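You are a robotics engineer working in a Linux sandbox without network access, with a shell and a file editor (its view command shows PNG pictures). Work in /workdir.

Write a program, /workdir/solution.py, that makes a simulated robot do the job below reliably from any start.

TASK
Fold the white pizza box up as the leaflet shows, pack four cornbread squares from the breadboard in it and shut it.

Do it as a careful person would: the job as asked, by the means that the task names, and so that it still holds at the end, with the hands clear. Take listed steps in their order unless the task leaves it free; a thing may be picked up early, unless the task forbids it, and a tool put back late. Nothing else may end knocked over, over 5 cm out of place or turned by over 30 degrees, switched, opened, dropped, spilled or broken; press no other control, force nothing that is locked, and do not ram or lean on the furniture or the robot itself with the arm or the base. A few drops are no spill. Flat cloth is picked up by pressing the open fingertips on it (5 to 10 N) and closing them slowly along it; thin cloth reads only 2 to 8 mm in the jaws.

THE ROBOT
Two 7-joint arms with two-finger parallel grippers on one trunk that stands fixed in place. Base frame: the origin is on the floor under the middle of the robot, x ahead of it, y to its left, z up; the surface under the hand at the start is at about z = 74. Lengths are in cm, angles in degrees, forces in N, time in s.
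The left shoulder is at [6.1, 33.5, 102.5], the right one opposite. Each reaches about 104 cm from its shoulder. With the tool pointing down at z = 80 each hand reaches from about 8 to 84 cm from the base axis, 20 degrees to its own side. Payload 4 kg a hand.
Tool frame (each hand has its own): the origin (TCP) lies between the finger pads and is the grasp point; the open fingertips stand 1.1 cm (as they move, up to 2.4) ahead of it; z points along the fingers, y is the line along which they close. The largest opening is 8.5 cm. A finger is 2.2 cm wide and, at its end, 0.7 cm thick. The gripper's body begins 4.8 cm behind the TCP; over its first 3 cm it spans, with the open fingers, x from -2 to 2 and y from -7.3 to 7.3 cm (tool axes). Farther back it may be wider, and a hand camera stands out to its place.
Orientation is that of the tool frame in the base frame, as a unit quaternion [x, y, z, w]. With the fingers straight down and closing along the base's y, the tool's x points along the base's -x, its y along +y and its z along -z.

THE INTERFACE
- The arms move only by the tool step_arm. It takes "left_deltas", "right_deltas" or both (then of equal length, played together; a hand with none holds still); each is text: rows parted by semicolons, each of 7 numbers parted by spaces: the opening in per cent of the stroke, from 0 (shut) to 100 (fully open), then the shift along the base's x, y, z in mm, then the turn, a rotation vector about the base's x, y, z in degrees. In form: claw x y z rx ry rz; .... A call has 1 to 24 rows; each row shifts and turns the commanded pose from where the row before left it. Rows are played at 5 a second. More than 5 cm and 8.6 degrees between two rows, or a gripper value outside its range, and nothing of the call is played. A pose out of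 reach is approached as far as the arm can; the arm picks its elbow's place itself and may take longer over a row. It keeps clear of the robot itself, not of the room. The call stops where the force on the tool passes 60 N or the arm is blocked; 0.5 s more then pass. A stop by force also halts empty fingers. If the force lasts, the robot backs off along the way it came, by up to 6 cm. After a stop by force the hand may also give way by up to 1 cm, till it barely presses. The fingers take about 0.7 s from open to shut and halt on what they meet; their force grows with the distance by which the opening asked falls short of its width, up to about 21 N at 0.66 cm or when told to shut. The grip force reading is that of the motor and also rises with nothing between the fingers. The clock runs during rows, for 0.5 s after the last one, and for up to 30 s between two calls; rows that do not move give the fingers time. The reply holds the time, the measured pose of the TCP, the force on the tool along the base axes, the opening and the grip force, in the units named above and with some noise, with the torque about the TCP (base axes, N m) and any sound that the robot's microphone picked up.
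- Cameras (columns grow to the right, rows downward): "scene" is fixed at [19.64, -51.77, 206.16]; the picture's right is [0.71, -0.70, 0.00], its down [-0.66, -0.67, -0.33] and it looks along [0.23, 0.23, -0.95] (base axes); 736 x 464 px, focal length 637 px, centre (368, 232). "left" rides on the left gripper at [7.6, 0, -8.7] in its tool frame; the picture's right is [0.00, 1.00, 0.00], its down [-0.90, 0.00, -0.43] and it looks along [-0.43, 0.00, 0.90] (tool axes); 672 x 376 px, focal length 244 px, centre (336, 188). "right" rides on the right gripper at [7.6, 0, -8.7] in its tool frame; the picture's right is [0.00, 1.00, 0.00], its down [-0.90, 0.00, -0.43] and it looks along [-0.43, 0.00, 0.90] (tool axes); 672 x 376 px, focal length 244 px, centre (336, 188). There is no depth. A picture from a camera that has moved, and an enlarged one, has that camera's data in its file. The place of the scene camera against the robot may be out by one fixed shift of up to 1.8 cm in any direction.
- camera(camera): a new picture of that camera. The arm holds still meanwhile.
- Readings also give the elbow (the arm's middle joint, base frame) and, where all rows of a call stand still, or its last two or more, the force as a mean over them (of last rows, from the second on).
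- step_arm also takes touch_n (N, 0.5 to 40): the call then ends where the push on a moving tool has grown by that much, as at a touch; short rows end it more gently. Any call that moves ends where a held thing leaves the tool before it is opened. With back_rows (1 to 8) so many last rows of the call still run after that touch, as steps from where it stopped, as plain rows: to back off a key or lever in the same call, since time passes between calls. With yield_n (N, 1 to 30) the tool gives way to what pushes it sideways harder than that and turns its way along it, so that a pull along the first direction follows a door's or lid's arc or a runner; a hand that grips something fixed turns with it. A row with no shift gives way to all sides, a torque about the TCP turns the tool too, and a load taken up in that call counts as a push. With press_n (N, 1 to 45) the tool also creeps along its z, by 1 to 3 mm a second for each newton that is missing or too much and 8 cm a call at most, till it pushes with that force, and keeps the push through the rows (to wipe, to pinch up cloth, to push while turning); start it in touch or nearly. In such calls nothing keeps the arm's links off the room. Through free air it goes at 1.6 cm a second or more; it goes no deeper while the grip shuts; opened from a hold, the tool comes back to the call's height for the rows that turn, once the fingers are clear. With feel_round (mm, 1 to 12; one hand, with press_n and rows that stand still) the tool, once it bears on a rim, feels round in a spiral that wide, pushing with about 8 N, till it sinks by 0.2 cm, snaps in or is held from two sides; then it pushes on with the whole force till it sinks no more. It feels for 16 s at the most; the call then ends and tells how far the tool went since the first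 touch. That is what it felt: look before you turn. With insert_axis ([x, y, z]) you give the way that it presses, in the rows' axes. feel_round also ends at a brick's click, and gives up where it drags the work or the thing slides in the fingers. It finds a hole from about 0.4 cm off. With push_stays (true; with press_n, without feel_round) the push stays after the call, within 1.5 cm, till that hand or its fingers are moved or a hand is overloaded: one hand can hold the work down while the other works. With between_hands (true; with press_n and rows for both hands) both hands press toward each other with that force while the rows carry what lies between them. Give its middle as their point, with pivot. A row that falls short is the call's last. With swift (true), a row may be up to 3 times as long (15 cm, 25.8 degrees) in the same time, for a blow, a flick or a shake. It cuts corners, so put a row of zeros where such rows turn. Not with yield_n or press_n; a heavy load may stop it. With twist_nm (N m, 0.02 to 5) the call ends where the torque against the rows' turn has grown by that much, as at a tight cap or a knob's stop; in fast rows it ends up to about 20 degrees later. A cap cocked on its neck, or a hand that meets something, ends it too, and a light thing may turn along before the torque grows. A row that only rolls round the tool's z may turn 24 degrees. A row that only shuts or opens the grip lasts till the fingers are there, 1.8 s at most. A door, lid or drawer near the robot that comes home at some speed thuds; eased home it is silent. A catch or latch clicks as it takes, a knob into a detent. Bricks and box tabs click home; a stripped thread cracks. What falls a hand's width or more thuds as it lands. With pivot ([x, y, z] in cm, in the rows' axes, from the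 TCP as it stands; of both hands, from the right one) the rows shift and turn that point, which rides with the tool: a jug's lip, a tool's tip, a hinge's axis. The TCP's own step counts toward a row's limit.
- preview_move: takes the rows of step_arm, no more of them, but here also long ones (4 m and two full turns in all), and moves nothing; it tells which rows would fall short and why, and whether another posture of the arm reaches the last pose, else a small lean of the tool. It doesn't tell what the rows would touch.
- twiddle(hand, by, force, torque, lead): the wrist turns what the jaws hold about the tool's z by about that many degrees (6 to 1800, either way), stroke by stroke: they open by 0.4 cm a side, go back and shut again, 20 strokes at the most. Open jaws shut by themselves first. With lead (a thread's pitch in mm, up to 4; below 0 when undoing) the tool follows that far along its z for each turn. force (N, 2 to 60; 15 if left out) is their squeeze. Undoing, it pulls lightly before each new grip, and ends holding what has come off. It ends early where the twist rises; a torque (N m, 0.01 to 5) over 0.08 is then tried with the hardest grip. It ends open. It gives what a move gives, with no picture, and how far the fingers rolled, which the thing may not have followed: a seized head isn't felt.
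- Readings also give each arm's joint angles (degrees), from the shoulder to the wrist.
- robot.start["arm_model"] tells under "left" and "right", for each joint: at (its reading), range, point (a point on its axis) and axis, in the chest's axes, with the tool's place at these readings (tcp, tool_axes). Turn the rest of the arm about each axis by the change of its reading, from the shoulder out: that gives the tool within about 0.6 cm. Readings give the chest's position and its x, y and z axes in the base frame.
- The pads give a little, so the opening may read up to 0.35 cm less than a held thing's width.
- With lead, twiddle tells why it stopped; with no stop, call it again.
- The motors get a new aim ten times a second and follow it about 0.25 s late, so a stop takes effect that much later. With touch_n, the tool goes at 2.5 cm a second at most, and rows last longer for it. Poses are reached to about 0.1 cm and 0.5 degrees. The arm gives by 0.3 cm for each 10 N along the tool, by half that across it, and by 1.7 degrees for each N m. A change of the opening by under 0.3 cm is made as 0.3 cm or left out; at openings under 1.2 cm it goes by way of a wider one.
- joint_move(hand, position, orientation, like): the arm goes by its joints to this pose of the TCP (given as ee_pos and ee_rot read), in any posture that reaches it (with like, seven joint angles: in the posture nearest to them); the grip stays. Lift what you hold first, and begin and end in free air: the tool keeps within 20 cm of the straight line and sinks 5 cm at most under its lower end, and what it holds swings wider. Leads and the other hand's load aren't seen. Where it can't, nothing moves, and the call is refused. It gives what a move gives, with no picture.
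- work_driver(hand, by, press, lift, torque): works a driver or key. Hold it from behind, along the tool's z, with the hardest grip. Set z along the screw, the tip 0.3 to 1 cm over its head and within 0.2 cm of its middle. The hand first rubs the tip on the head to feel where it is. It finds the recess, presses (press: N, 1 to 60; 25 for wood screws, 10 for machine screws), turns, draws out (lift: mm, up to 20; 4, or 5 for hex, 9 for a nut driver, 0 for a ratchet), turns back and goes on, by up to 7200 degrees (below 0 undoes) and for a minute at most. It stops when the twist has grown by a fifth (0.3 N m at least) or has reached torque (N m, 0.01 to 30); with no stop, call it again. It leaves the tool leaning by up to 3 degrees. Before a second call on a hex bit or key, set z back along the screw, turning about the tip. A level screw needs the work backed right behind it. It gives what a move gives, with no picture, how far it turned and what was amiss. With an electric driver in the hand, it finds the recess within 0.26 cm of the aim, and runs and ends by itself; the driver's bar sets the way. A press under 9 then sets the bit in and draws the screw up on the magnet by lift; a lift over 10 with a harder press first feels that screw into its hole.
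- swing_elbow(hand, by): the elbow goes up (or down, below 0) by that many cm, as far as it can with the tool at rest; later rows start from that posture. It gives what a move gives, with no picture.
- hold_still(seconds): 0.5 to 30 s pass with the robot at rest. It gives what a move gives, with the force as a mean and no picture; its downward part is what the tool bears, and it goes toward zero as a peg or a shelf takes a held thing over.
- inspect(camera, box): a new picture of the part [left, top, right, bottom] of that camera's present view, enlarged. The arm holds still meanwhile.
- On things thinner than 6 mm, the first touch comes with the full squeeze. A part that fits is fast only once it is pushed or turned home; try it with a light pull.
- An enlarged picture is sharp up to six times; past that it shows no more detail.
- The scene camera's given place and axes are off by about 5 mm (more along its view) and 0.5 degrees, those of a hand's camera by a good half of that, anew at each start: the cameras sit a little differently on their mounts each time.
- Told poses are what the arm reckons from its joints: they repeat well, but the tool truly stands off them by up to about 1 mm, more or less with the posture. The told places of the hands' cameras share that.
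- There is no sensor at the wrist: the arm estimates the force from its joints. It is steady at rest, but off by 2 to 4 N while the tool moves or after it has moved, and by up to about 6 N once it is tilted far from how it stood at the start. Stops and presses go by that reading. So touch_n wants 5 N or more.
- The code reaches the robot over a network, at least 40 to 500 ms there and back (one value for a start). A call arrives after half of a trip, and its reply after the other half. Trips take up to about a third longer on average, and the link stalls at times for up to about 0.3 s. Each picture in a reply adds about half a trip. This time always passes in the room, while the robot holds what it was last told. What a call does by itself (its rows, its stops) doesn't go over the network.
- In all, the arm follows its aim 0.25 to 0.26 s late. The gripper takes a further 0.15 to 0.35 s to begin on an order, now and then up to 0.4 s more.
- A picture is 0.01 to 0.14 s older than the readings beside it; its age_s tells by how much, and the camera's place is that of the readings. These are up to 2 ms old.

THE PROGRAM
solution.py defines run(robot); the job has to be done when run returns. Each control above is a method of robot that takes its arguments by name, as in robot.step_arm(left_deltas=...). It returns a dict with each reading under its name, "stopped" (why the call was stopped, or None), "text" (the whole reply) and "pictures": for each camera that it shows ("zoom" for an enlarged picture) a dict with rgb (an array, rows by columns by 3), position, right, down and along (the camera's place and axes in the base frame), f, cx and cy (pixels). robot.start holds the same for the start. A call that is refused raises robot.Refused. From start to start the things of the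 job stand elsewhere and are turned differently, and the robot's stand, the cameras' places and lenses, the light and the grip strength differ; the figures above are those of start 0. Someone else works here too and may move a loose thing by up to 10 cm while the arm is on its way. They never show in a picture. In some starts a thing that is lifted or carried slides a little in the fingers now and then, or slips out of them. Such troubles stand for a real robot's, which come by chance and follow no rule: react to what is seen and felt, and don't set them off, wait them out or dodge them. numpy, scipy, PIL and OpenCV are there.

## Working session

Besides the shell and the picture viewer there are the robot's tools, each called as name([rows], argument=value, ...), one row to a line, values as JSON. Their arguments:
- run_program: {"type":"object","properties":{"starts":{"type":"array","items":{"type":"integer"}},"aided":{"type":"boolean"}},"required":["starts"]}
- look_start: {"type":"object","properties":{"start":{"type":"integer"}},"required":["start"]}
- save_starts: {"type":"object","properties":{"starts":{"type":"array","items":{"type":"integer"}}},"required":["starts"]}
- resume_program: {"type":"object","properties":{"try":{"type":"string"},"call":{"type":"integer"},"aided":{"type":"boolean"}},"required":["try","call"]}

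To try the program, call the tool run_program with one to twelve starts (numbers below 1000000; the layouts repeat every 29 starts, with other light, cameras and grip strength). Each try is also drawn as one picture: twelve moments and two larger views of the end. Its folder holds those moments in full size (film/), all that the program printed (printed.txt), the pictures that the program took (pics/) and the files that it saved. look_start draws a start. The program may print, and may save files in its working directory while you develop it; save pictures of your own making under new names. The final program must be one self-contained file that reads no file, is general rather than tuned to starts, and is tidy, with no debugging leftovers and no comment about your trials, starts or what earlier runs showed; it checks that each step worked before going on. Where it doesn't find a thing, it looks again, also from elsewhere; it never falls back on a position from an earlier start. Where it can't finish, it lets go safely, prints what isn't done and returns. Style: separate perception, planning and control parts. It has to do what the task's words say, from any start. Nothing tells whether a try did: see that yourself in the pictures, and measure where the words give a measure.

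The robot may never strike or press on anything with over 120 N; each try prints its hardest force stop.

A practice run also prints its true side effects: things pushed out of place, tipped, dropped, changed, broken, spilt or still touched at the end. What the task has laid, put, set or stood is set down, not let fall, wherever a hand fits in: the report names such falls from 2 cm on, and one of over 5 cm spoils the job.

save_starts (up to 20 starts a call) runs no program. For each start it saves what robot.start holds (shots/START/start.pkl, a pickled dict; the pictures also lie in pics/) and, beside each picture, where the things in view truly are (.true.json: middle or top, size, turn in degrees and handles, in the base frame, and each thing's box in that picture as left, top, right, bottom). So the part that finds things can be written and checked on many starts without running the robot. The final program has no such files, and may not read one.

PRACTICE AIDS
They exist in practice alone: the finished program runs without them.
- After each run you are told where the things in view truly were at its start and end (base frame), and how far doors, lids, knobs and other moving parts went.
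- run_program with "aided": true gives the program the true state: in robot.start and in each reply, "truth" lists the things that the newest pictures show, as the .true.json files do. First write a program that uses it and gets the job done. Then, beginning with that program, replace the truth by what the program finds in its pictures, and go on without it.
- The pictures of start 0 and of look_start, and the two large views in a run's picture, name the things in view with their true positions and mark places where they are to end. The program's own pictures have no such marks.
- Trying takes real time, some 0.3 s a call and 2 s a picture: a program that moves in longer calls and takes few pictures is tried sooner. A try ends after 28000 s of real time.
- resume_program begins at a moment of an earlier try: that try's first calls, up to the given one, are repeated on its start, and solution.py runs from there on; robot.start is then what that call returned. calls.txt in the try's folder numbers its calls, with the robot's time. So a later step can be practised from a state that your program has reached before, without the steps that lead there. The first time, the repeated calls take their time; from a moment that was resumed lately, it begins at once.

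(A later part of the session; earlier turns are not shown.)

```bash
cd /workdir && cat src/d_ctrl.py
```

```text
# ======================================================================================
# Control: the arms
# ======================================================================================
class Arms:
    """Plays paths of poses on the robot and keeps track of what it was last told."""

    def __init__(self, robot):
        self.robot, self.reading, self.clicks = robot, robot.start, 0
        self.aim = {hand: self.pose(hand) for hand in HANDS}

    def pose(self, hand):
        return (vec(*self.reading[hand + "_ee_pos"]), Rotation.from_quat(self.reading[hand + "_ee_rot"]).as_matrix(),
                float(np.clip(self.reading[hand + "_grip_width"], 0, STROKE)))

    def width(self, hand):
        return self.pose(hand)[2]

    def force(self, hand):
        return vec(*self.reading[hand + "_ft_force"])

    def call(self, name, **arguments):
        try:
            reply = getattr(self.robot, name)(**arguments)
        except self.robot.Refused as refusal:
            raise Trouble("the robot refused a call: %s" % refusal)
        if "left_ee_pos" in reply:
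            self.reading = reply
        return reply

    def wait(self, seconds):
        self.call("hold_still", seconds=seconds)

    def rows(self, hand, path):
        return "; ".join(" ".join("%.4f" % number for number in (
            100 * end[2] / STROKE, *(10 * (end[0] - start[0])), *rotation_vector(end[1] @ start[1].T)))
            for start, end in zip([self.aim[hand]] + path, path))

    def follow(self, paths, step=3.0, carrying=False, **options):
        """Moves hands along paths of equal length, in rows of at most step cm.

        Unless something is being carried, it goes on when card slides out from between the fingers.
        """
        rows, last = [], self.aim
        for poses in zip(*paths.values()):
            goal = dict(zip(paths, poses))
            count = int(np.ceil(max(steps_between(last[hand], goal[hand], step) for hand in goal) - 1e-6))
            rows += [{hand: part_way(last[hand], goal[hand], (index + 1) / count) for hand in goal} for index in range(count)]
            last = goal
        for first in range(0, len(rows), 24):
            part = rows[first:first + 24]
            reply = self.call("step_arm", **options,
                              **{hand + "_deltas": self.rows(hand, [row[hand] for row in part]) for hand in paths})
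            self.clicks += "click" in reply["text"]
            self.aim.update(part[-1])
            if reply["stopped"] or "out of reach" in reply["text"]:
                wanted = dict(self.aim)
                for hand in HANDS:
                    self.settle(hand)
                slid = re.search(r"row (\d+).*held thing left", reply["text"])
                if carrying or not slid:
                    raise Trouble("a move was cut short (%s)" % (reply["stopped"] or "out of reach"))
                for hand in set(HANDS) - set(paths):
                    self.move(hand, [wanted[hand]], 0.5)
                left_over = rows[min(first + int(slid[1]), len(rows) - 1):]
                return self.follow({hand: [row[hand] for row in left_over] for hand in paths}, step, **options)

    def move(self, hand, path, step=3.0, **options):
        self.follow({hand: path}, step, **options)

    def settle(self, hand):
        """Takes the measured pose as the aim; for a hand that touches nothing."""
        self.aim[hand] = opened(self.pose(hand), self.aim[hand][2])

    def grip(self, hand, opening):
        self.move(hand, [opened(self.aim[hand], opening)])

    def travel(self, hand, goal, height=88.0, step=4.6, **options):
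        roll = self.reading[hand + "_joint angles"][6] * (-1 if hand == "left" else 1)
        path = route(hand, self.aim[hand], roll, goal, height, self.aim[OTHER[hand]])
        self.move(hand, path + [goal], step, **options)
        self.settle(hand)

    def rest(self, hand):
        if np.linalg.norm(self.aim[hand][0] - rest_pose(hand)[0]) > 1:
            self.travel(hand, rest_pose(hand))

    def lower(self, hand, pose):
        """The last way in, which is given up if the fingers meet something."""
        self.move(hand, [pose], 0.5, touch_n=12)

    def press(self, hand, pose, force, sideways):
        """Bears down on the place with the force, and sideways with the given one."""
        self.move(hand, [raised(pose, 0.5)], 1.5)
        idle, give = self.force(hand), 0.11 * np.eye(3) - 0.05 * np.outer(pose[1][:, 2], pose[1][:, 2])
        offset = felt = np.zeros(3)
        for part in (0.3, 0.65, 1, 1):
            offset = offset - give @ (part * (force * UP - sideways) - felt)
            offset *= min(1, 3.2 / np.linalg.norm(offset))
            self.move(hand, [shifted(pose, offset)], 0.4)
            felt = self.force(hand) - idle
        if felt[2] < force / 2:
            raise Trouble("the %s hand finds nothing to hold down" % hand)

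    def lift_off(self, hand):
        """Takes the load off a pressing finger and draws it back."""
        here = opened(self.pose(hand), self.aim[hand][2])
        self.move(hand, [raised(here, 0.1), raised(here, 0.6)], 0.4)
        self.move(hand, [backed(raised(here, 2), 7)])

    def let_go(self):
        """Frees both hands from whatever they touch or hold and takes them away."""
        def unload(hand):
            self.move(hand, [opened(self.pose(hand), self.aim[hand][2])], 0.4)
            if self.aim[hand][2] < self.width(hand) - 0.1 or 0.6 < self.width(hand) < 1.3:
                self.grip(hand, self.width(hand) + 1.5)

        def draw_back(hand):
            if self.aim[hand][0][2] < 94:
                self.move(hand, [backed(raised(self.aim[hand], 0.5), 1), backed(raised(self.aim[hand], 1), 7)], 1.0)

        for act, hand in itertools.product((unload, draw_back, self.rest, self.rest), HANDS):
            try:
                act(hand)
            except Trouble:
                continue


# ======================================================================================
# Control: looking
# ======================================================================================
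SURVEY = {"right": (vec(56, -22, TABLE_Z), (120, 0, -120)), "left": (vec(56, 4, TABLE_Z), (70, -50))}
VIEW_HEIGHT = 41.0


class Eyes:
    """Takes pictures and keeps what is known of the box, the squares and the room."""

    def __init__(self, arms):
        self.arms, self.errors = arms, {camera: np.zeros(6) for camera in HANDS + ("scene",)}
        self.box = self.room = None
        self.squares = []

    def view(self, camera):
        picture = self.arms.call("camera", camera=camera)["pictures"][camera]
        return View(picture, self.errors[camera], None if camera == "scene" else self.arms.width(camera))

    def view_from(self, hand, target, offset, up):
        self.arms.travel(hand, view_pose(hand, target, offset, up), 92)
        return self.view(hand)

    def look_round(self, hand, shift):
        target, rolls = SURVEY[hand]
        self.arms.rest(OTHER[hand])
        return [self.view_from(hand, target + shift, VIEW_HEIGHT * UP, heading(azimuth(target - SHOULDER[hand]) + roll))
                for roll in rolls]

    def survey(self):
        """Finds the flat blank and, by it, how the cameras sit; then what else is on the table."""
        for shift in (0 * EX, -14 * EY, 8 * EX + 12 * EY):
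            views = self.look_round("right", shift)
            box, share = fit_box(views, search_box(views, Box(60, -20, 0), range(0, 360, 5), 60), with_camera=True)
            if share > 0.6:
                self.box, self.errors["right"] = box, views[0].error
                break
        else:
            raise Trouble("the flat box is not in sight")
        self.arms.rest("right")
        others = {"scene": [self.view("scene")], "left": self.look_round("left", 0 * EX)}
        for camera, doubt in (("scene", 4), ("left", 1)):
            self.errors[camera] = calibrate(others[camera], box, doubt)
        self.squares = merged(square for view in others["left"] + views for square in find_squares(view))
        self.room = Room(views + others["left"] + others["scene"], box, self.squares)
        self.arms.rest("left")

    def find_box(self, changed=()):
        """Measures where the box is and how it is folded; the changed creases may be at any angle."""
        self.arms.rest("left")
        for aside in (1, -1, 0):
            middle = self.box.rims().mean(axis=0) * (1, 1, 0) + TABLE_Z * UP
            up = self.box.R @ EX * np.sign(self.box.R[:, 0] @ (middle - SHOULDER["right"]))
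            across = 6 * up + aside * 8 * self.box.R @ EY
            views = [self.view_from("right", middle, VIEW_HEIGHT * UP + side * across, up) for side in (1, -1)]
            box, share = refit_box(views, self.box, changed)
            if share > 0.5:
                self.box = box
            if share > 0.7:
                return
        raise Trouble("the box is not in sight")

    def confirm(self, *hands):
        """Makes sure that the box is still where it was."""
        if any(wood_instead(self.view(camera), self.box) > 3 for camera in ("scene",) + hands):
            raise Trouble("the box has been moved")

    def is_packed(self, square):
        return max(abs(self.box.local(square.foot)[:2])) < SIDE_X

    def find_packed(self):
        views = [self.view_from("left", self.box.centre, 30 * UP - ahead * self.box.R @ EY, up)
                 for ahead, up in ((4, self.box.R @ EY * 0.4 + EX),)]
        return merged(square for view in views for square in find_squares(view) if self.is_packed(square))

    def find_loose(self):
        """The squares outside the box: first where some were last seen, then all around."""
        known = [np.mean([square.foot for square in self.squares], axis=0)] if self.squares else []
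        for target in known + [vec(x, y, TABLE_Z) for x, y in ((62, 10), (52, -4), (72, 0), (56, 24), (62, -18))]:
            view = self.view_from("left", target, 30 * UP, unit((target - SHOULDER["left"]) * (1, 1, 0)))
            squares = [square for square in find_squares(view) if not self.is_packed(square)]
            if squares:
                self.squares = squares
                return squares
        raise Trouble("no more squares are in sight")
```

```bash
cd /workdir && cat src/e_job.py; cat dev/hook.py
```

```text
# ======================================================================================
# Control: the job
# ======================================================================================
UPRIGHT = 80.0               # walls and wings have to stand at least this steeply
SQUEEZE, DENT = 0.32, 0.2    # the jaws shut this far below a square's width, and then read this much more


class Job:
    def __init__(self, robot):
        self.arms = Arms(robot)
        self.eyes = Eyes(self.arms)
        self.packed, self.locked, self.changed = [], False, []

    @property
    def box(self):
        return self.eyes.box

    def expect(self, folds):
        self.eyes.box = self.box.folded(folds)

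    def is_up(self, panels, least=UPRIGHT):
        return all(self.box.angle(panel) > least for panel in panels)

    # ---- the order of the work ---------------------------------------------------------
    def steps(self):
        """Each step: what it brings about, the test for that, the means, and the room that it needs."""
        back_ears, front_ears = ([("ear", sx, sy) for sx in (1, -1)] for sy in (1, -1))
        return [
            ("a side wall is raised", lambda: max(map(self.box.angle, SIDES)) > 52, self.raise_first_side, None),
            ("both side walls stand", lambda: self.is_up(SIDES), self.raise_side, side_work),
            ("the back ears are folded in", lambda: self.is_up(back_ears, 60), lambda: self.fold_ears("right", back_ears), wall_work),
            ("the front ears are folded in", lambda: self.is_up(front_ears, 60), lambda: self.fold_ears("left", front_ears), wall_work),
            ("the front wall is rolled over and locked", lambda: self.locked and self.is_up(["front"], 75), self.fold_front, wall_work),
            ("the wings are folded", lambda: self.is_up(WINGS, 88), self.fold_wing, lid_work),
            ("the flap is folded", lambda: self.is_up(["flap"], 38), lambda: self.fold(["flap"], (84,), 3), lid_work),
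            ("the back wall and lid are raised", lambda: self.is_up(["back"], 25), self.raise_lid, lid_work),
            ("four squares are packed", lambda: len(self.packed) >= 4, self.pack, lid_work),
            ("the lid is shut", lambda: self.box.angle("back") + self.box.angle("lid") > 174, self.shut, lid_work)]

    def run(self):
        steps = self.steps()
        try:
            self.eyes.survey()
            while steps:
                self.carry_out(*steps[0])
                steps.pop(0)
        except Trouble as trouble:
            print("Stopped because %s. Not done: %s." % (trouble, "; ".join(step[0] for step in steps)))
        self.arms.let_go()

    def carry_out(self, what, done, act, work):
        """Acts and looks till the step is done; after trouble the hands let go and begin anew."""
        for _ in range(6):
            if done():
                return
            self.changed = []
            try:
                if work:
                    self.make_room(work)
                act()
            except Trouble as trouble:
                print("Trying again, because %s." % trouble)
                self.arms.let_go()
            self.eyes.find_box(self.changed)
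        if not done():
            raise Trouble("the tries ran out")

    # ---- shared moves ------------------------------------------------------------------
    def pinch(self, hand):
        self.arms.grip(hand, 0)
        self.check_card(hand)

    def check_card(self, hand):
        if not 0.15 < self.arms.width(hand) < 0.7:
            raise Trouble("the %s hand has not got the card" % hand)

    def hold_down(self, hand, pose, force, sideways=0 * EX):
        self.arms.travel(hand, backed(pose, 5), 90)
        self.eyes.confirm(hand)
        self.arms.press(hand, pose, force, sideways)
        self.eyes.confirm()

    def hold_front(self):
        front = Front(self.box)
        self.arms.travel("left", backed(front.cage(2.6), 4.5), 90)
        self.eyes.confirm("left")
        self.arms.lower("left", front.cage(2.6))
        self.arms.grip("left", 1.15)

    def free_front(self):
        self.arms.grip("left", 2.6)
        self.arms.move("left", [backed(self.arms.aim["left"], 7)], 1.5)

    def make_room(self, work):
        """Slides the box by a side wall to where the hands can do this work."""
        arms = self.arms
        for _ in range(2):
            goal = plan_place(self.box, self.eyes.room, work)
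            if goal is None:
                return
            crease, path = plan_slide(self.box, goal, self.eyes.room)
            angle = min(self.box.angle(crease.panel), 90)
            low, high = (on_panel(angle, radius, 0)[0] for radius in (2.4, WALL))
            middle, opening = (low + high) / 2, high - low + 2.4
            arms.travel("right", crease.tips(middle, 6.5, 0, opening))
            self.eyes.confirm("right")
            arms.lower("right", crease.tips(middle, 2.4, 0, opening))
            arms.move("right", [crease.tips(part * middle, 2.4, 0, part * opening) for part in np.linspace(1, 0, 7)])
            self.pinch("right")
            arms.move("right", path, 1.5)
            arms.grip("right", opening + middle)
            arms.move("right", [raised(arms.aim["right"], 6)], 1.5)
            self.eyes.box = goal
            self.eyes.find_box()

    # ---- panels that lie flat ------------------------------------------------------------
    def find_edge(self, hand, crease, preload):
        """Slides a finger over the table against the free edge and gives the thrust that it has there."""
        arms, start, reach = self.arms, crease.length + 1.5, crease.length - preload
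        arms.move(hand, [crease.push(start, 0.6)], 0.7)
        arms.settle(hand)
        arms.move(hand, [crease.push(start, -0.4)], 0.25)
        for _ in range(4):
            arms.move(hand, [crease.push(reach, -0.4)], 0.25)
            bent = (tip(arms.pose(hand)) - tip(arms.aim[hand])) @ crease.out
            if bent > preload - 0.15:
                crease.origin = crease.origin + np.clip(reach + bent - crease.length + 0.15, -0.8, 0.8) * crease.out
                return (bent + 0.15) / GIVE[0]
            reach -= preload - bent + 0.1
            if reach < crease.length - preload - 1.0:
                break
        raise Trouble("the finger finds no edge")

    def lift_edge(self, crease):
        """Levers a flat panel off the table by its edge, so that a finger can get under it."""
        thrust, length = self.find_edge("right", crease, 1.25), crease.length
        self.arms.move("right", [crease.stroke(angle, thrust) for angle in [*range(0, 61, 3), 60, 60, 60]])
        self.arms.move("right", [crease.stroke(30 + 30 * part, thrust, part) for part in np.linspace(1, 0, 7)]
                       + [crease.push(length + 1.6, length / 2 + 0.5)], 1.0)

    def push_over(self, crease, top, seconds):
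        """Bends a panel from below to the top angle, holds it there till it takes a set, and eases it back."""
        arms, angles, rest = self.arms, np.arange(top, 14, -4)[::-1], rest_angle(top)
        arms.move("right", [crease.push(crease.length + 1.6, 0.4)], 1.0)
        arms.settle("right")
        arms.move("right", [crease.sweep(angle) for angle in angles if angle < 70], 1.0, touch_n=16)
        arms.move("right", [crease.sweep(angle) for angle in angles if angle >= 70], 1.0)
        arms.wait(seconds)
        parts = np.linspace(1, 0, 12)
        if top < 100:
            back = [crease.sweep(rest + part * (top - rest), part) for part in parts]
            back.append(shifted(back[-1], 0.8 * crease.out))
        else:
            back = [crease.stroke(rest + 6 + part * (top - rest - 6), 0, part / 2) for part in parts]
        arms.move("right", back + [shifted(back[-1], 0.2 * crease.out + UP), shifted(back[-1], 0.5 * crease.out + 4 * UP)], 1.0)

    def fold(self, panels, tops, seconds=6):
        crease, hold, top = plan_fold(self.box, self.eyes.room, panels, tops)
        self.arms.travel("right", crease.push(crease.length + 1.5, 2.0))
        self.hold_down("left", hold, 27, 8.5 * crease.out)
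        self.changed = [crease.panel]
        if self.box.angle(crease.panel) < 15:
            self.lift_edge(crease)
        self.push_over(crease, top, seconds)
        self.expect({crease.panel: rest_angle(top) - 3})
        self.arms.lift_off("left")

    def raise_first_side(self):
        self.fold(SIDES, (150, 130, 110))

    def raise_side(self):
        self.fold([min(SIDES, key=self.box.angle)], (150,))

    def fold_wing(self):
        self.fold([min(WINGS, key=self.box.angle)], (159,))

    # ---- ears and front wall -------------------------------------------------------------
    def fold_ears(self, hand, panels):
        arms = self.arms
        ears = [Ear(hand, self.box, panel) for panel in panels if self.box.angle(panel) < 60]
        if hand == "right":
            arms.travel(hand, ears[0].approach(7))
        self.hold_down(OTHER[hand], base_hold(self.box, OTHER[hand]), 12)
        for ear in ears:
            arms.travel(hand, ear.approach(6))
            arms.lower(hand, ear.approach(2.7))
            self.pinch(hand)
            arms.move(hand, [ear.pose(angle) for angle in np.linspace(ear.start, Ear.TOP, 19)])
            arms.wait(6)
            self.check_card(hand)
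            arms.move(hand, [ear.pose(angle) for angle in np.linspace(Ear.TOP, 86, 8)])
            arms.grip(hand, 2.5)
            arms.move(hand, [ear.pose(86, 8, 2.5)], 1.5)
            self.expect({ear.panel: 83})
        if hand == "left":
            arms.rest(hand)
        arms.lift_off(OTHER[hand])

    def lift_inner_wall(self):
        """Creases the inner wall first, so that its tabs will later come down over their slots."""
        arms, crease = self.arms, Crease.for_hand("left", self.box, "top")
        arms.travel("left", crease.push(crease.length + 1.5, 2.0))
        thrust = self.find_edge("left", crease, 1.5)
        self.changed = ["inner"]
        arms.move("left", [crease.on_edge(angle, np.interp(angle, [6, 18, 60], [thrust, 21, 20]), min(3.5, angle / 9))
                           for angle in range(0, 88, 3)])
        arms.wait(3)
        arms.move("left", [crease.on_edge(52 + 35 * part, 18 * part, 3.5 * part) for part in np.linspace(1, 0, 8)]
                  + [crease.push(crease.length + 1.5, crease.length + 2)], 1.0)
        self.expect({"inner": 48})

    def lift_front_wall(self, front):
        """Takes the inner wall by its faces, bends it further and raises the front wall by it."""
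        arms = self.arms
        self.changed = ["inner"]
        arms.travel("left", front.grip(0, 66, 6.5, 4.6))
        arms.move("left", [front.grip(0, 66, 2.2, opening) for opening in np.linspace(4.6, 0, 8)], 1.5)
        self.pinch("left")
        arms.move("left", [front.grip(0, bend, 1.75) for bend in np.linspace(66, 110, 8)])
        arms.wait(3)
        self.changed = ["front"]
        arms.move("left", [front.grip(58 * part, np.interp(part, [0, 0.6, 1], [110, 70, 62])) for part in np.linspace(0, 1, 12)])
        arms.wait(5)
        arms.move("left", [front.grip(wall, 62) for wall in np.linspace(58, 35, 5)])
        arms.grip("left", 3)
        arms.move("left", [front.grip(35, 62, 6.5, 3)], 1.5)
        self.expect({"front": 31, "inner": 58})

    def lock_front_wall(self, front):
        """The left hand rolls the double wall over the ears; the right one presses its tabs into their slots."""
        arms, scoop, top = self.arms, front.scoop(), front.top()
        arms.travel("left", scoop[0], 92)
        arms.move("left", scoop[1:3], 1.0)
        self.changed = ["front"]
        self.expect({"front": 52, "top": 33, "inner": 72})
        arms.move("left", scoop[3:] + front.roll())
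        arms.move("left", [opened(arms.aim["left"], 0.5)] * 3)
        if not 0.75 < arms.width("left") < 1.25:
            raise Trouble("the inner wall does not lie against the ears")
        arms.lift_off("right")
        arms.move("right", [raised(top, 3)])
        arms.move("right", [raised(top, 0.3)], 1.0)
        clicks, idle = arms.clicks, arms.force("right")[2]
        for depth in np.arange(0.5, 3.1, 0.5):
            arms.move("right", [raised(top, -depth)], 0.25)
            if arms.force("right")[2] - idle > 40:
                break
        arms.wait(4)
        self.locked = arms.clicks > clicks
        arms.move("right", [top, raised(top, 6)], 0.7)
        arms.grip("left", 3)
        arms.move("left", [raised(arms.aim["left"], 7)], 1.5)
        if self.locked:
            self.expect({"front": 90, "top": 82, "inner": 98, **dict.fromkeys(SIDES, 88),
                         **{("ear", sx, -1): 90 for sx in (1, -1)}})

    def fold_front(self):
        front = Front(self.box)
        self.hold_down("right", base_hold(self.box, "right"), 27, -8.5 * self.box.R @ EY)
        if self.box.angle("inner") < 25:
            self.lift_inner_wall()
        if self.box.angle("front") < 20:
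            self.lift_front_wall(front)
        self.lock_front_wall(front)

    # ---- lid -------------------------------------------------------------------------------
    def raise_lid(self):
        """Raises the back wall and the lid by the flap, and lets them spring back to a slant."""
        arms, lid, flap = self.arms, Lid(self.box), self.box.angle("flap")
        arms.travel("right", lid.by_flap(0, flap + 8, 6.5, 4.2))
        self.hold_front()
        arms.move("right", [lid.by_flap(0, flap + 8, 2.4, opening) for opening in (4.2, 3, 2, 1, 0)], 1.5)
        self.pinch("right")
        self.changed = ["back"]
        arms.move("right", [lid.by_flap(angle, flap + np.interp(angle, [0, 20, 105], [8, 0, -20])) for angle in np.linspace(0, 105, 30)])
        arms.wait(5)
        arms.move("right", [lid.by_flap(44 + 61 * part, flap - 20 * part) for part in np.linspace(1, 0, 14)])
        arms.grip("right", 3)
        arms.move("right", [lid.by_flap(44, flap, 7, 3)], 1.5)
        self.expect({"back": 39, "lid": 2.5})
        self.free_front()

    def shut(self):
        """The right hand swings the lid over; the left one tucks the flap in and presses the lid home."""
        arms, lid = self.arms, Lid(self.box)
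        start = self.box.angle("back") + self.box.angle("lid") - 11
        arms.travel("right", shifted(lid.astride(start), 4 * lid.out), 100)
        self.hold_front()
        arms.move("right", [lid.astride(start)], 1.5)
        arms.settle("right")
        self.changed = ["back"]
        arms.move("right", [lid.astride(angle) for angle in np.arange(149, start, -2.5)[::-1]])
        self.free_front()
        arms.travel("left", shifted(lid.tucking(149, 30), 2 * UP - 2 * lid.out), 92)
        arms.move("left", [lid.tucking(149, 30)], 1.0)
        arms.settle("left")
        self.tuck_flap(lid)
        above = lid.finger(-15.3, 9.5)
        arms.move("left", [raised(arms.aim["left"], 3.5), above], 1.5)
        arms.follow({"left": [raised(above, -4.2)], "right": [lid.astride(178)]}, 0.5)
        arms.move("right", [shifted(arms.aim["right"], by) for by in (1.5 * UP + lid.out, 7 * UP + 3 * lid.out)], 1.0)
        arms.wait(3)
        arms.move("left", [above], 0.7)
        self.expect({"back": 88, "lid": 92, "flap": 88})
        self.changed = ["lid"]

    def tuck_flap(self, lid):
        arms, parts = self.arms, np.linspace(0, 1, 17)[1:]
        gives = [0.25 * max(0, 1.2 * part - 0.2) * lid.out for part in parts]
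        arms.follow({"left": [shifted(lid.tucking(149 + 13 * part, 40 + 65 * part), give) for part, give in zip(parts, gives)],
                     "right": [shifted(lid.astride(149 + 13 * part), -give) for part, give in zip(parts, gives)]})
        wanted = CARD / 2 - lid.flap_point(162, 107, 3.0, CARD / 2)[0]
        for _ in range(3):
            right = arms.pose("right")
            behind = tip(right, y=right[2] / 2 * np.sign(right[1][:, 1] @ lid.out))
            extra = min((behind - tip(arms.pose("left"), x=-1.1)) @ lid.out - wanted, 0.7)
            if extra < 0.15:
                break
            arms.follow({hand: [shifted(arms.aim[hand], share * extra * lid.out)] for hand, share in (("left", 0.9), ("right", -0.5))})
        left, squeeze = arms.aim["left"], arms.aim["right"][0] - lid.astride(162)[0]
        drop, parts = 6.0 - lid.flap_point(162, 105, 3.0, CARD / 2)[1], np.linspace(0, 1, 7)[1:]
        arms.follow({"left": [raised(left, drop * min(1, 1.5 * part)) for part in parts],
                     "right": [shifted(lid.astride(162 + 9 * part), squeeze) for part in parts]})
        arms.follow({"left": [shifted(arms.aim["left"], 0.5 * UP - 2.5 * lid.out)], "right": [lid.astride(171)]}, 0.45)

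    # ---- squares ---------------------------------------------------------------------------
    def pack(self):
        self.arms.rest("right")
        self.packed = self.eyes.find_packed()
        for _ in range(4 - len(self.packed)):
            self.transfer(free_slot(self.box, self.packed))
            self.packed = self.eyes.find_packed()

    def transfer(self, slot):
        arms, eyes = self.arms, self.eyes
        square, grip = choose_square(eyes.find_loose(), self.box, slot)
        arms.travel("left", raised(opened(grip, 6.1), 6))
        seen = [other for other in find_squares(eyes.view("left")) if np.linalg.norm(other.foot - square.foot) < 2]
        plan = seen and plan_transfer(seen[0], [other for other in eyes.squares if other is not square], self.box, slot)
        if not plan:
            raise Trouble("the square is no longer where it was")
        grip, place, width = plan
        eyes.confirm()
        arms.travel("left", raised(opened(grip, 6.1), 3), 80)
        arms.move("left", [opened(grip, 6.1)], 1.0)
        for width in sorted(CAKE[:2], reverse=True):
            arms.move("left", [opened(grip, width - SQUEEZE)] * 4)
            if arms.width("left") > width - SQUEEZE + DENT / 2:
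                break
        else:
            raise Trouble("the fingers missed the square")
        opening = width - SQUEEZE
        grip, place = opened(grip, opening), opened(place, opening)
        height = place[0][2] + 5.6
        arms.move("left", [raised(grip, height - grip[0][2])], 1.5, carrying=True)
        arms.travel("left", raised(place, 5.6), height, 2.5, carrying=True)
        if arms.width("left") < opening + DENT / 2:
            raise Trouble("the square slipped out")
        arms.move("left", [place], 1.0, carrying=True)
        arms.move("left", [opened(place, width + 0.6)] * 3)
        arms.move("left", [raised(arms.aim["left"], 6)], 1.5)


def run(robot):
    Job(robot).run()
import pickle,time,traceback
LAST=[]; N=[0]; TR={}; T0=time.time()
def _extra(r): return [l[:200] for l in r['text'].split('\n') if l.strip() and not l.startswith(('left_','right_','chest','time_s')) and 'joints allow' not in l]
def _note(r):
    if not r.get('truth'): return
    TR.clear(); sq=[]
    for t in r['truth']:
        n=t['name'].replace('white pizza box','').strip() or 'box'
        if n=='cornbread square': sq.append(t)
        else: TR[n]=t
    TR['sq']=sq
def _short(n): return ''.join(w[0] for w in n.split())
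def angles():
    b=TR.get('box')
    return ('(%s %s %s) '%(*b['centre'][:2],round(b['yaw'])%360) if b else '')+' '.join(_short(n)+'=%.0f'%t['now'] for n,t in sorted(TR.items()) if 'now' in t and abs(t['now'])>1.5)
def _pn(p):
    if isinstance(p,str): return {'front':'fw','top':'wt','inner':'iw','back':'bw','lid':'l','flap':'lf'}[p]
    return 'lr'[p[1]>0]+{'side':'s','wing':'lw','ear':'fb'[p[-1]>0]+'e'}[p[0]]
def _est(b): return '(%.1f %.1f %.0f) '%(*b.centre[:2],b.yaw%360)+' '.join('%s=%.0f'%(_pn(p),v) for p,v in sorted(b.folds.items(),key=lambda k:_pn(k[0])))
def _v(v,n): return '('+','.join('%g'%(round(x,n)+0) for x in v)+')'
def _state(s): return ' '.join('%s e%s F%s w%.2f'%(h[0].upper(),_v(s.pose(h)[0]-s.aim[h][0],1),_v(s.force(h),0),s.pose(h)[2]) for h in HANDS if s.aim[h][0][2]<96)
LOG=open('log.txt','w')
PEND=[]
def _flush():
    while PEND: h,s,t=PEND.pop(0); _print(h,_state(s),'|',*t,file=LOG,flush=True)
def dbg(*a): _flush(); _print(*a,file=LOG,flush=True)
_print=print
def print(*a,**k):
    dbg('#%d'%N[0],*a)
    _print(*a,**k)
_call=Arms.call
def _dcall(s,name,**k):
    _flush(); r=_call(s,name,**k); N[0]+=1; _note(r); LAST[:]=[name,k,r]
    who='/'.join(f.name for f in [f for f in traceback.extract_stack()[:-1] if f.name not in ('follow','move','w','<listcomp>','<lambda>','<genexpr>','carry_out','run','grip','wait','view')][-2:])
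    if name=='camera': dbg('#%d pic %s %s'%(N[0],k['camera'],who))
    else:
        PEND.append(('#%d t=%.0f %s'%(N[0],s.reading['time_s'],who),s,[angles(),*_extra(r)]))
        if r.get('stopped') and 'held thing' not in r['stopped']: dbg('   joints',r['left_joint angles'],r['right_joint angles'])
    return r
Arms.call=_dcall
def _wrap(name,after):
    f=globals()[name]
    def w(*a,**k):
        r=f(*a,**k); after(r,*a,**k); return r
    globals()[name]=w
_wrap('wood_instead',lambda r,*a: dbg('   wood %.1f'%r))
_wrap('refit_box',lambda r,*a: dbg('   share %.2f'%r[1]))
_wrap('plan_place',lambda r,b,room,work: r and dbg('   PLACE',work.__name__,_est(r)[:20]))
_wrap('plan_fold',lambda r,b,*a,**k: dbg('   FOLD',r and (r[0].panel,r[2],np.round(b.local(r[0].origin)[:2]).tolist(),np.round(b.local(tip(r[1]))[:2]).tolist(),round(np.degrees(np.arccos(-r[1][1][2,2]))))))
_wrap('find_squares',lambda r,v: dbg('   squares',[(*np.round(q.foot,1).tolist(),round(q.yaw%180)) for q in r],'true',[(*t['centre'],round(t['yaw']%180)) for t in TR.get('sq',[])]))
JOB=[]
def _save():
    j=JOB[0]; e=j.eyes
    pickle.dump(dict(errors=e.errors,box=(*e.box.centre[:2],e.box.yaw,e.box.folds),layers=[(d.astype(np.float16),z) for d,z in e.room.layers],squares=[(*q.foot,q.yaw) for q in e.squares],
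        packed=[(*q.foot,q.yaw) for q in j.packed],job={k:v for k,v in vars(j).items() if isinstance(v,(bool,int,float))},aim=j.arms.aim),open('state_%d.pkl'%N[0],'wb'))
def _method(cls,name,after):
    f=getattr(cls,name)
    def w(s,*a,**k):
        r=f(s,*a,**k); after(s); return r
    setattr(cls,name,w)
def _seen(e):
    dbg('#%d SEEN t=%.0f %s\n     TRUE %s'%(N[0],e.arms.reading['time_s'],_est(e.box),angles())); _save()
_method(Eyes,'find_box',_seen); _method(Eyes,'survey',_seen)
def run(robot):
    j=Job(robot); JOB.append(j); _note(robot.start)
    if 'STATE' in globals():
        import base64,zlib
        d=pickle.loads(zlib.decompress(base64.b64decode(STATE))); e=j.eyes
        e.errors=d['errors']; e.box=Box(*d['box']); e.room=Room.__new__(Room); e.room.layers=[(a.astype(np.float32),z) for a,z in d['layers']]
        e.squares=[Square(*q) for q in d['squares']]; j.packed=[Square(*q) for q in d['packed']]; vars(j).update(d['job']); e.survey=lambda:None
        for h in HANDS: j.arms.aim[h]=opened(j.arms.aim[h],d['aim'][h][2])
    j.run(); print('END t=%.0f calls=%d real=%.0f'%(j.arms.reading['time_s'],N[0],time.time()-T0))
```

```bash
cd /workdir && grep -n -E "SEEN|TRUE|wood|Trying|Stopped|PLACE|FOLD|share" runs/046_start1/log.txt | tail -60 | cut -c1-220; ls runs/046_start1/pics | tail -30
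```

```text
247:   share 0.98
248:#204 SEEN t=472 (47.6 -19.8 178) fw=90 iw=98 lbe=83 lfe=90 ls=93 rbe=83 rfe=90 rs=90 wt=82
249:     TRUE (47.6 -19.9 178) fw=89 iw=94 lbe=83 lfe=90 ls=89 rbe=84 rfe=90 rs=89 wt=85
250:   PLACE lid_work (49.0 -11.0 180) fw=
253:   wood 0.0
255:   wood 0.0
266:   share 0.97
267:#217 SEEN t=495 (48.9 -11.0 180) fw=90 iw=98 lbe=83 lfe=90 ls=92 rbe=83 rfe=90 rs=91 wt=82
268:     TRUE (49.0 -11.1 180) fw=89 iw=94 lbe=83 lfe=90 ls=89 rbe=84 rs=89 wt=85
269:   FOLD (('wing', 1), 159, [8.0, 24.0], [-3.0, 25.0], 46)
273:   wood 0.0
275:   wood 0.0
282:   wood 0.0
301:   share 0.98
302:#245 SEEN t=565 (48.9 -11.1 180) fw=90 iw=98 lbe=83 lfe=90 ls=92 rbe=83 rfe=90 rlw=96 rs=91 wt=82
303:     TRUE (49.0 -11.1 180) fw=89 iw=94 lbe=83 ls=89 rbe=84 rlw=94 rs=89 wt=85
304:   FOLD (('wing', -1), 159, [-8.0, 24.0], [3.0, 22.0], 38)
308:   wood 0.0
310:   wood 0.0
317:   wood 0.0
335:   share 0.83
336:#272 SEEN t=633 (48.9 -11.1 180) fw=89 iw=98 lbe=83 lfe=90 llw=94 ls=89 rbe=83 rfe=90 rlw=99 rs=94 wt=82
337:     TRUE (49.3 -11.1 180) fw=89 iw=94 lbe=83 ls=89 rbe=84 rlw=94 rs=89 wt=85
338:   FOLD ('flap', 84, [0.0, 31.0], [-0.0, 19.0], 30)
342:   wood 28.9
343:#275 Trying again, because the box has been moved.
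354:   share 0.84
355:#285 SEEN t=662 (48.9 -11.1 180) fw=90 iw=98 lbe=83 lfe=90 llw=94 ls=89 rbe=83 rfe=90 rlw=99 rs=94 wt=82
356:     TRUE (49.3 -11.1 180) fw=89 iw=94 lbe=83 ls=89 rbe=84 rlw=94 rs=89 wt=85
357:   FOLD ('flap', 84, [0.0, 31.0], [-0.0, 19.0], 30)
361:   wood 33.9
362:#288 Trying again, because the box has been moved.
373:   share 0.85
374:#298 SEEN t=689 (49.2 -11.1 180) fw=90 iw=98 lbe=83 lfe=90 llw=97 ls=92 rbe=83 rfe=90 rlw=96 rs=91 wt=82
375:     TRUE (49.3 -11.1 180) fw=89 iw=94 lbe=83 ls=89 rbe=84 rlw=94 rs=89 wt=85
376:   FOLD ('flap', 84, [-0.0, 31.0], [-0.0, 19.0], 30)
380:   wood 31.3
381:#301 Trying again, because the box has been moved.
392:   share 0.85
393:#311 SEEN t=716 (49.2 -11.1 180) fw=90 iw=98 lbe=83 lfe=90 llw=97 ls=92 rbe=83 rfe=90 rlw=96 rs=91 wt=82
394:     TRUE (49.3 -11.1 180) fw=89 iw=94 lbe=83 ls=89 rbe=84 rlw=94 rs=89 wt=85
395:   FOLD ('flap', 84, [-0.0, 31.0], [-0.0, 19.0], 30)
399:   wood 28.6
400:#314 Trying again, because the box has been moved.
411:   share 0.83
412:#324 SEEN t=742 (49.2 -11.1 180) fw=89 iw=98 lbe=83 lfe=90 llw=97 ls=92 rbe=83 rfe=90 rlw=96 rs=91 wt=82
413:     TRUE (49.3 -11.1 180) fw=89 iw=94 lbe=83 ls=89 rbe=84 rlw=94 rs=89 wt=85
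414:   FOLD ('flap', 84, [-0.0, 31.0], [-0.0, 19.0], 30)
418:   wood 34.0
419:#327 Trying again, because the box has been moved.
430:   share 0.84
431:#337 SEEN t=769 (49.2 -11.1 180) fw=90 iw=98 lbe=83 lfe=90 llw=97 ls=92 rbe=83 rfe=90 rlw=96 rs=91 wt=82
432:     TRUE (49.3 -11.1 180) fw=89 iw=94 lbe=83 ls=89 rbe=84 rlw=94 rs=89 wt=85
433:   FOLD ('flap', 84, [0.0, 31.0], [-0.0, 19.0], 30)
437:   wood 33.4
438:#340 Trying again, because the box has been moved.
449:   share 0.82
450:#350 SEEN t=796 (49.2 -11.1 180) fw=90 iw=98 lbe=83 lfe=90 llw=97 ls=92 rbe=83 rfe=90 rlw=96 rs=91 wt=82
451:     TRUE (49.3 -11.1 180) fw=89 iw=94 lbe=83 ls=89 rbe=84 rlw=94 rs=89 wt=85
452:#350 Stopped because the tries ran out. Not done: the flap is folded; the back wall and lid are raised; four squares are packed; the lid is shut.
329_scene.json
329_scene.png
337_right.json
337_right.png
339_right.json
339_right.png
342_scene.json
342_scene.png
350_right.json
350_right.png
352_right.json
352_right.png
355_scene.json
355_scene.png
363_right.json
363_right.png
365_right.json
365_right.png
368_scene.json
368_scene.png
376_right.json
376_right.png
378_right.json
378_right.png
381_scene.json
381_scene.png
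389_right.json
389_right.png
391_right.json
391_right.png
```

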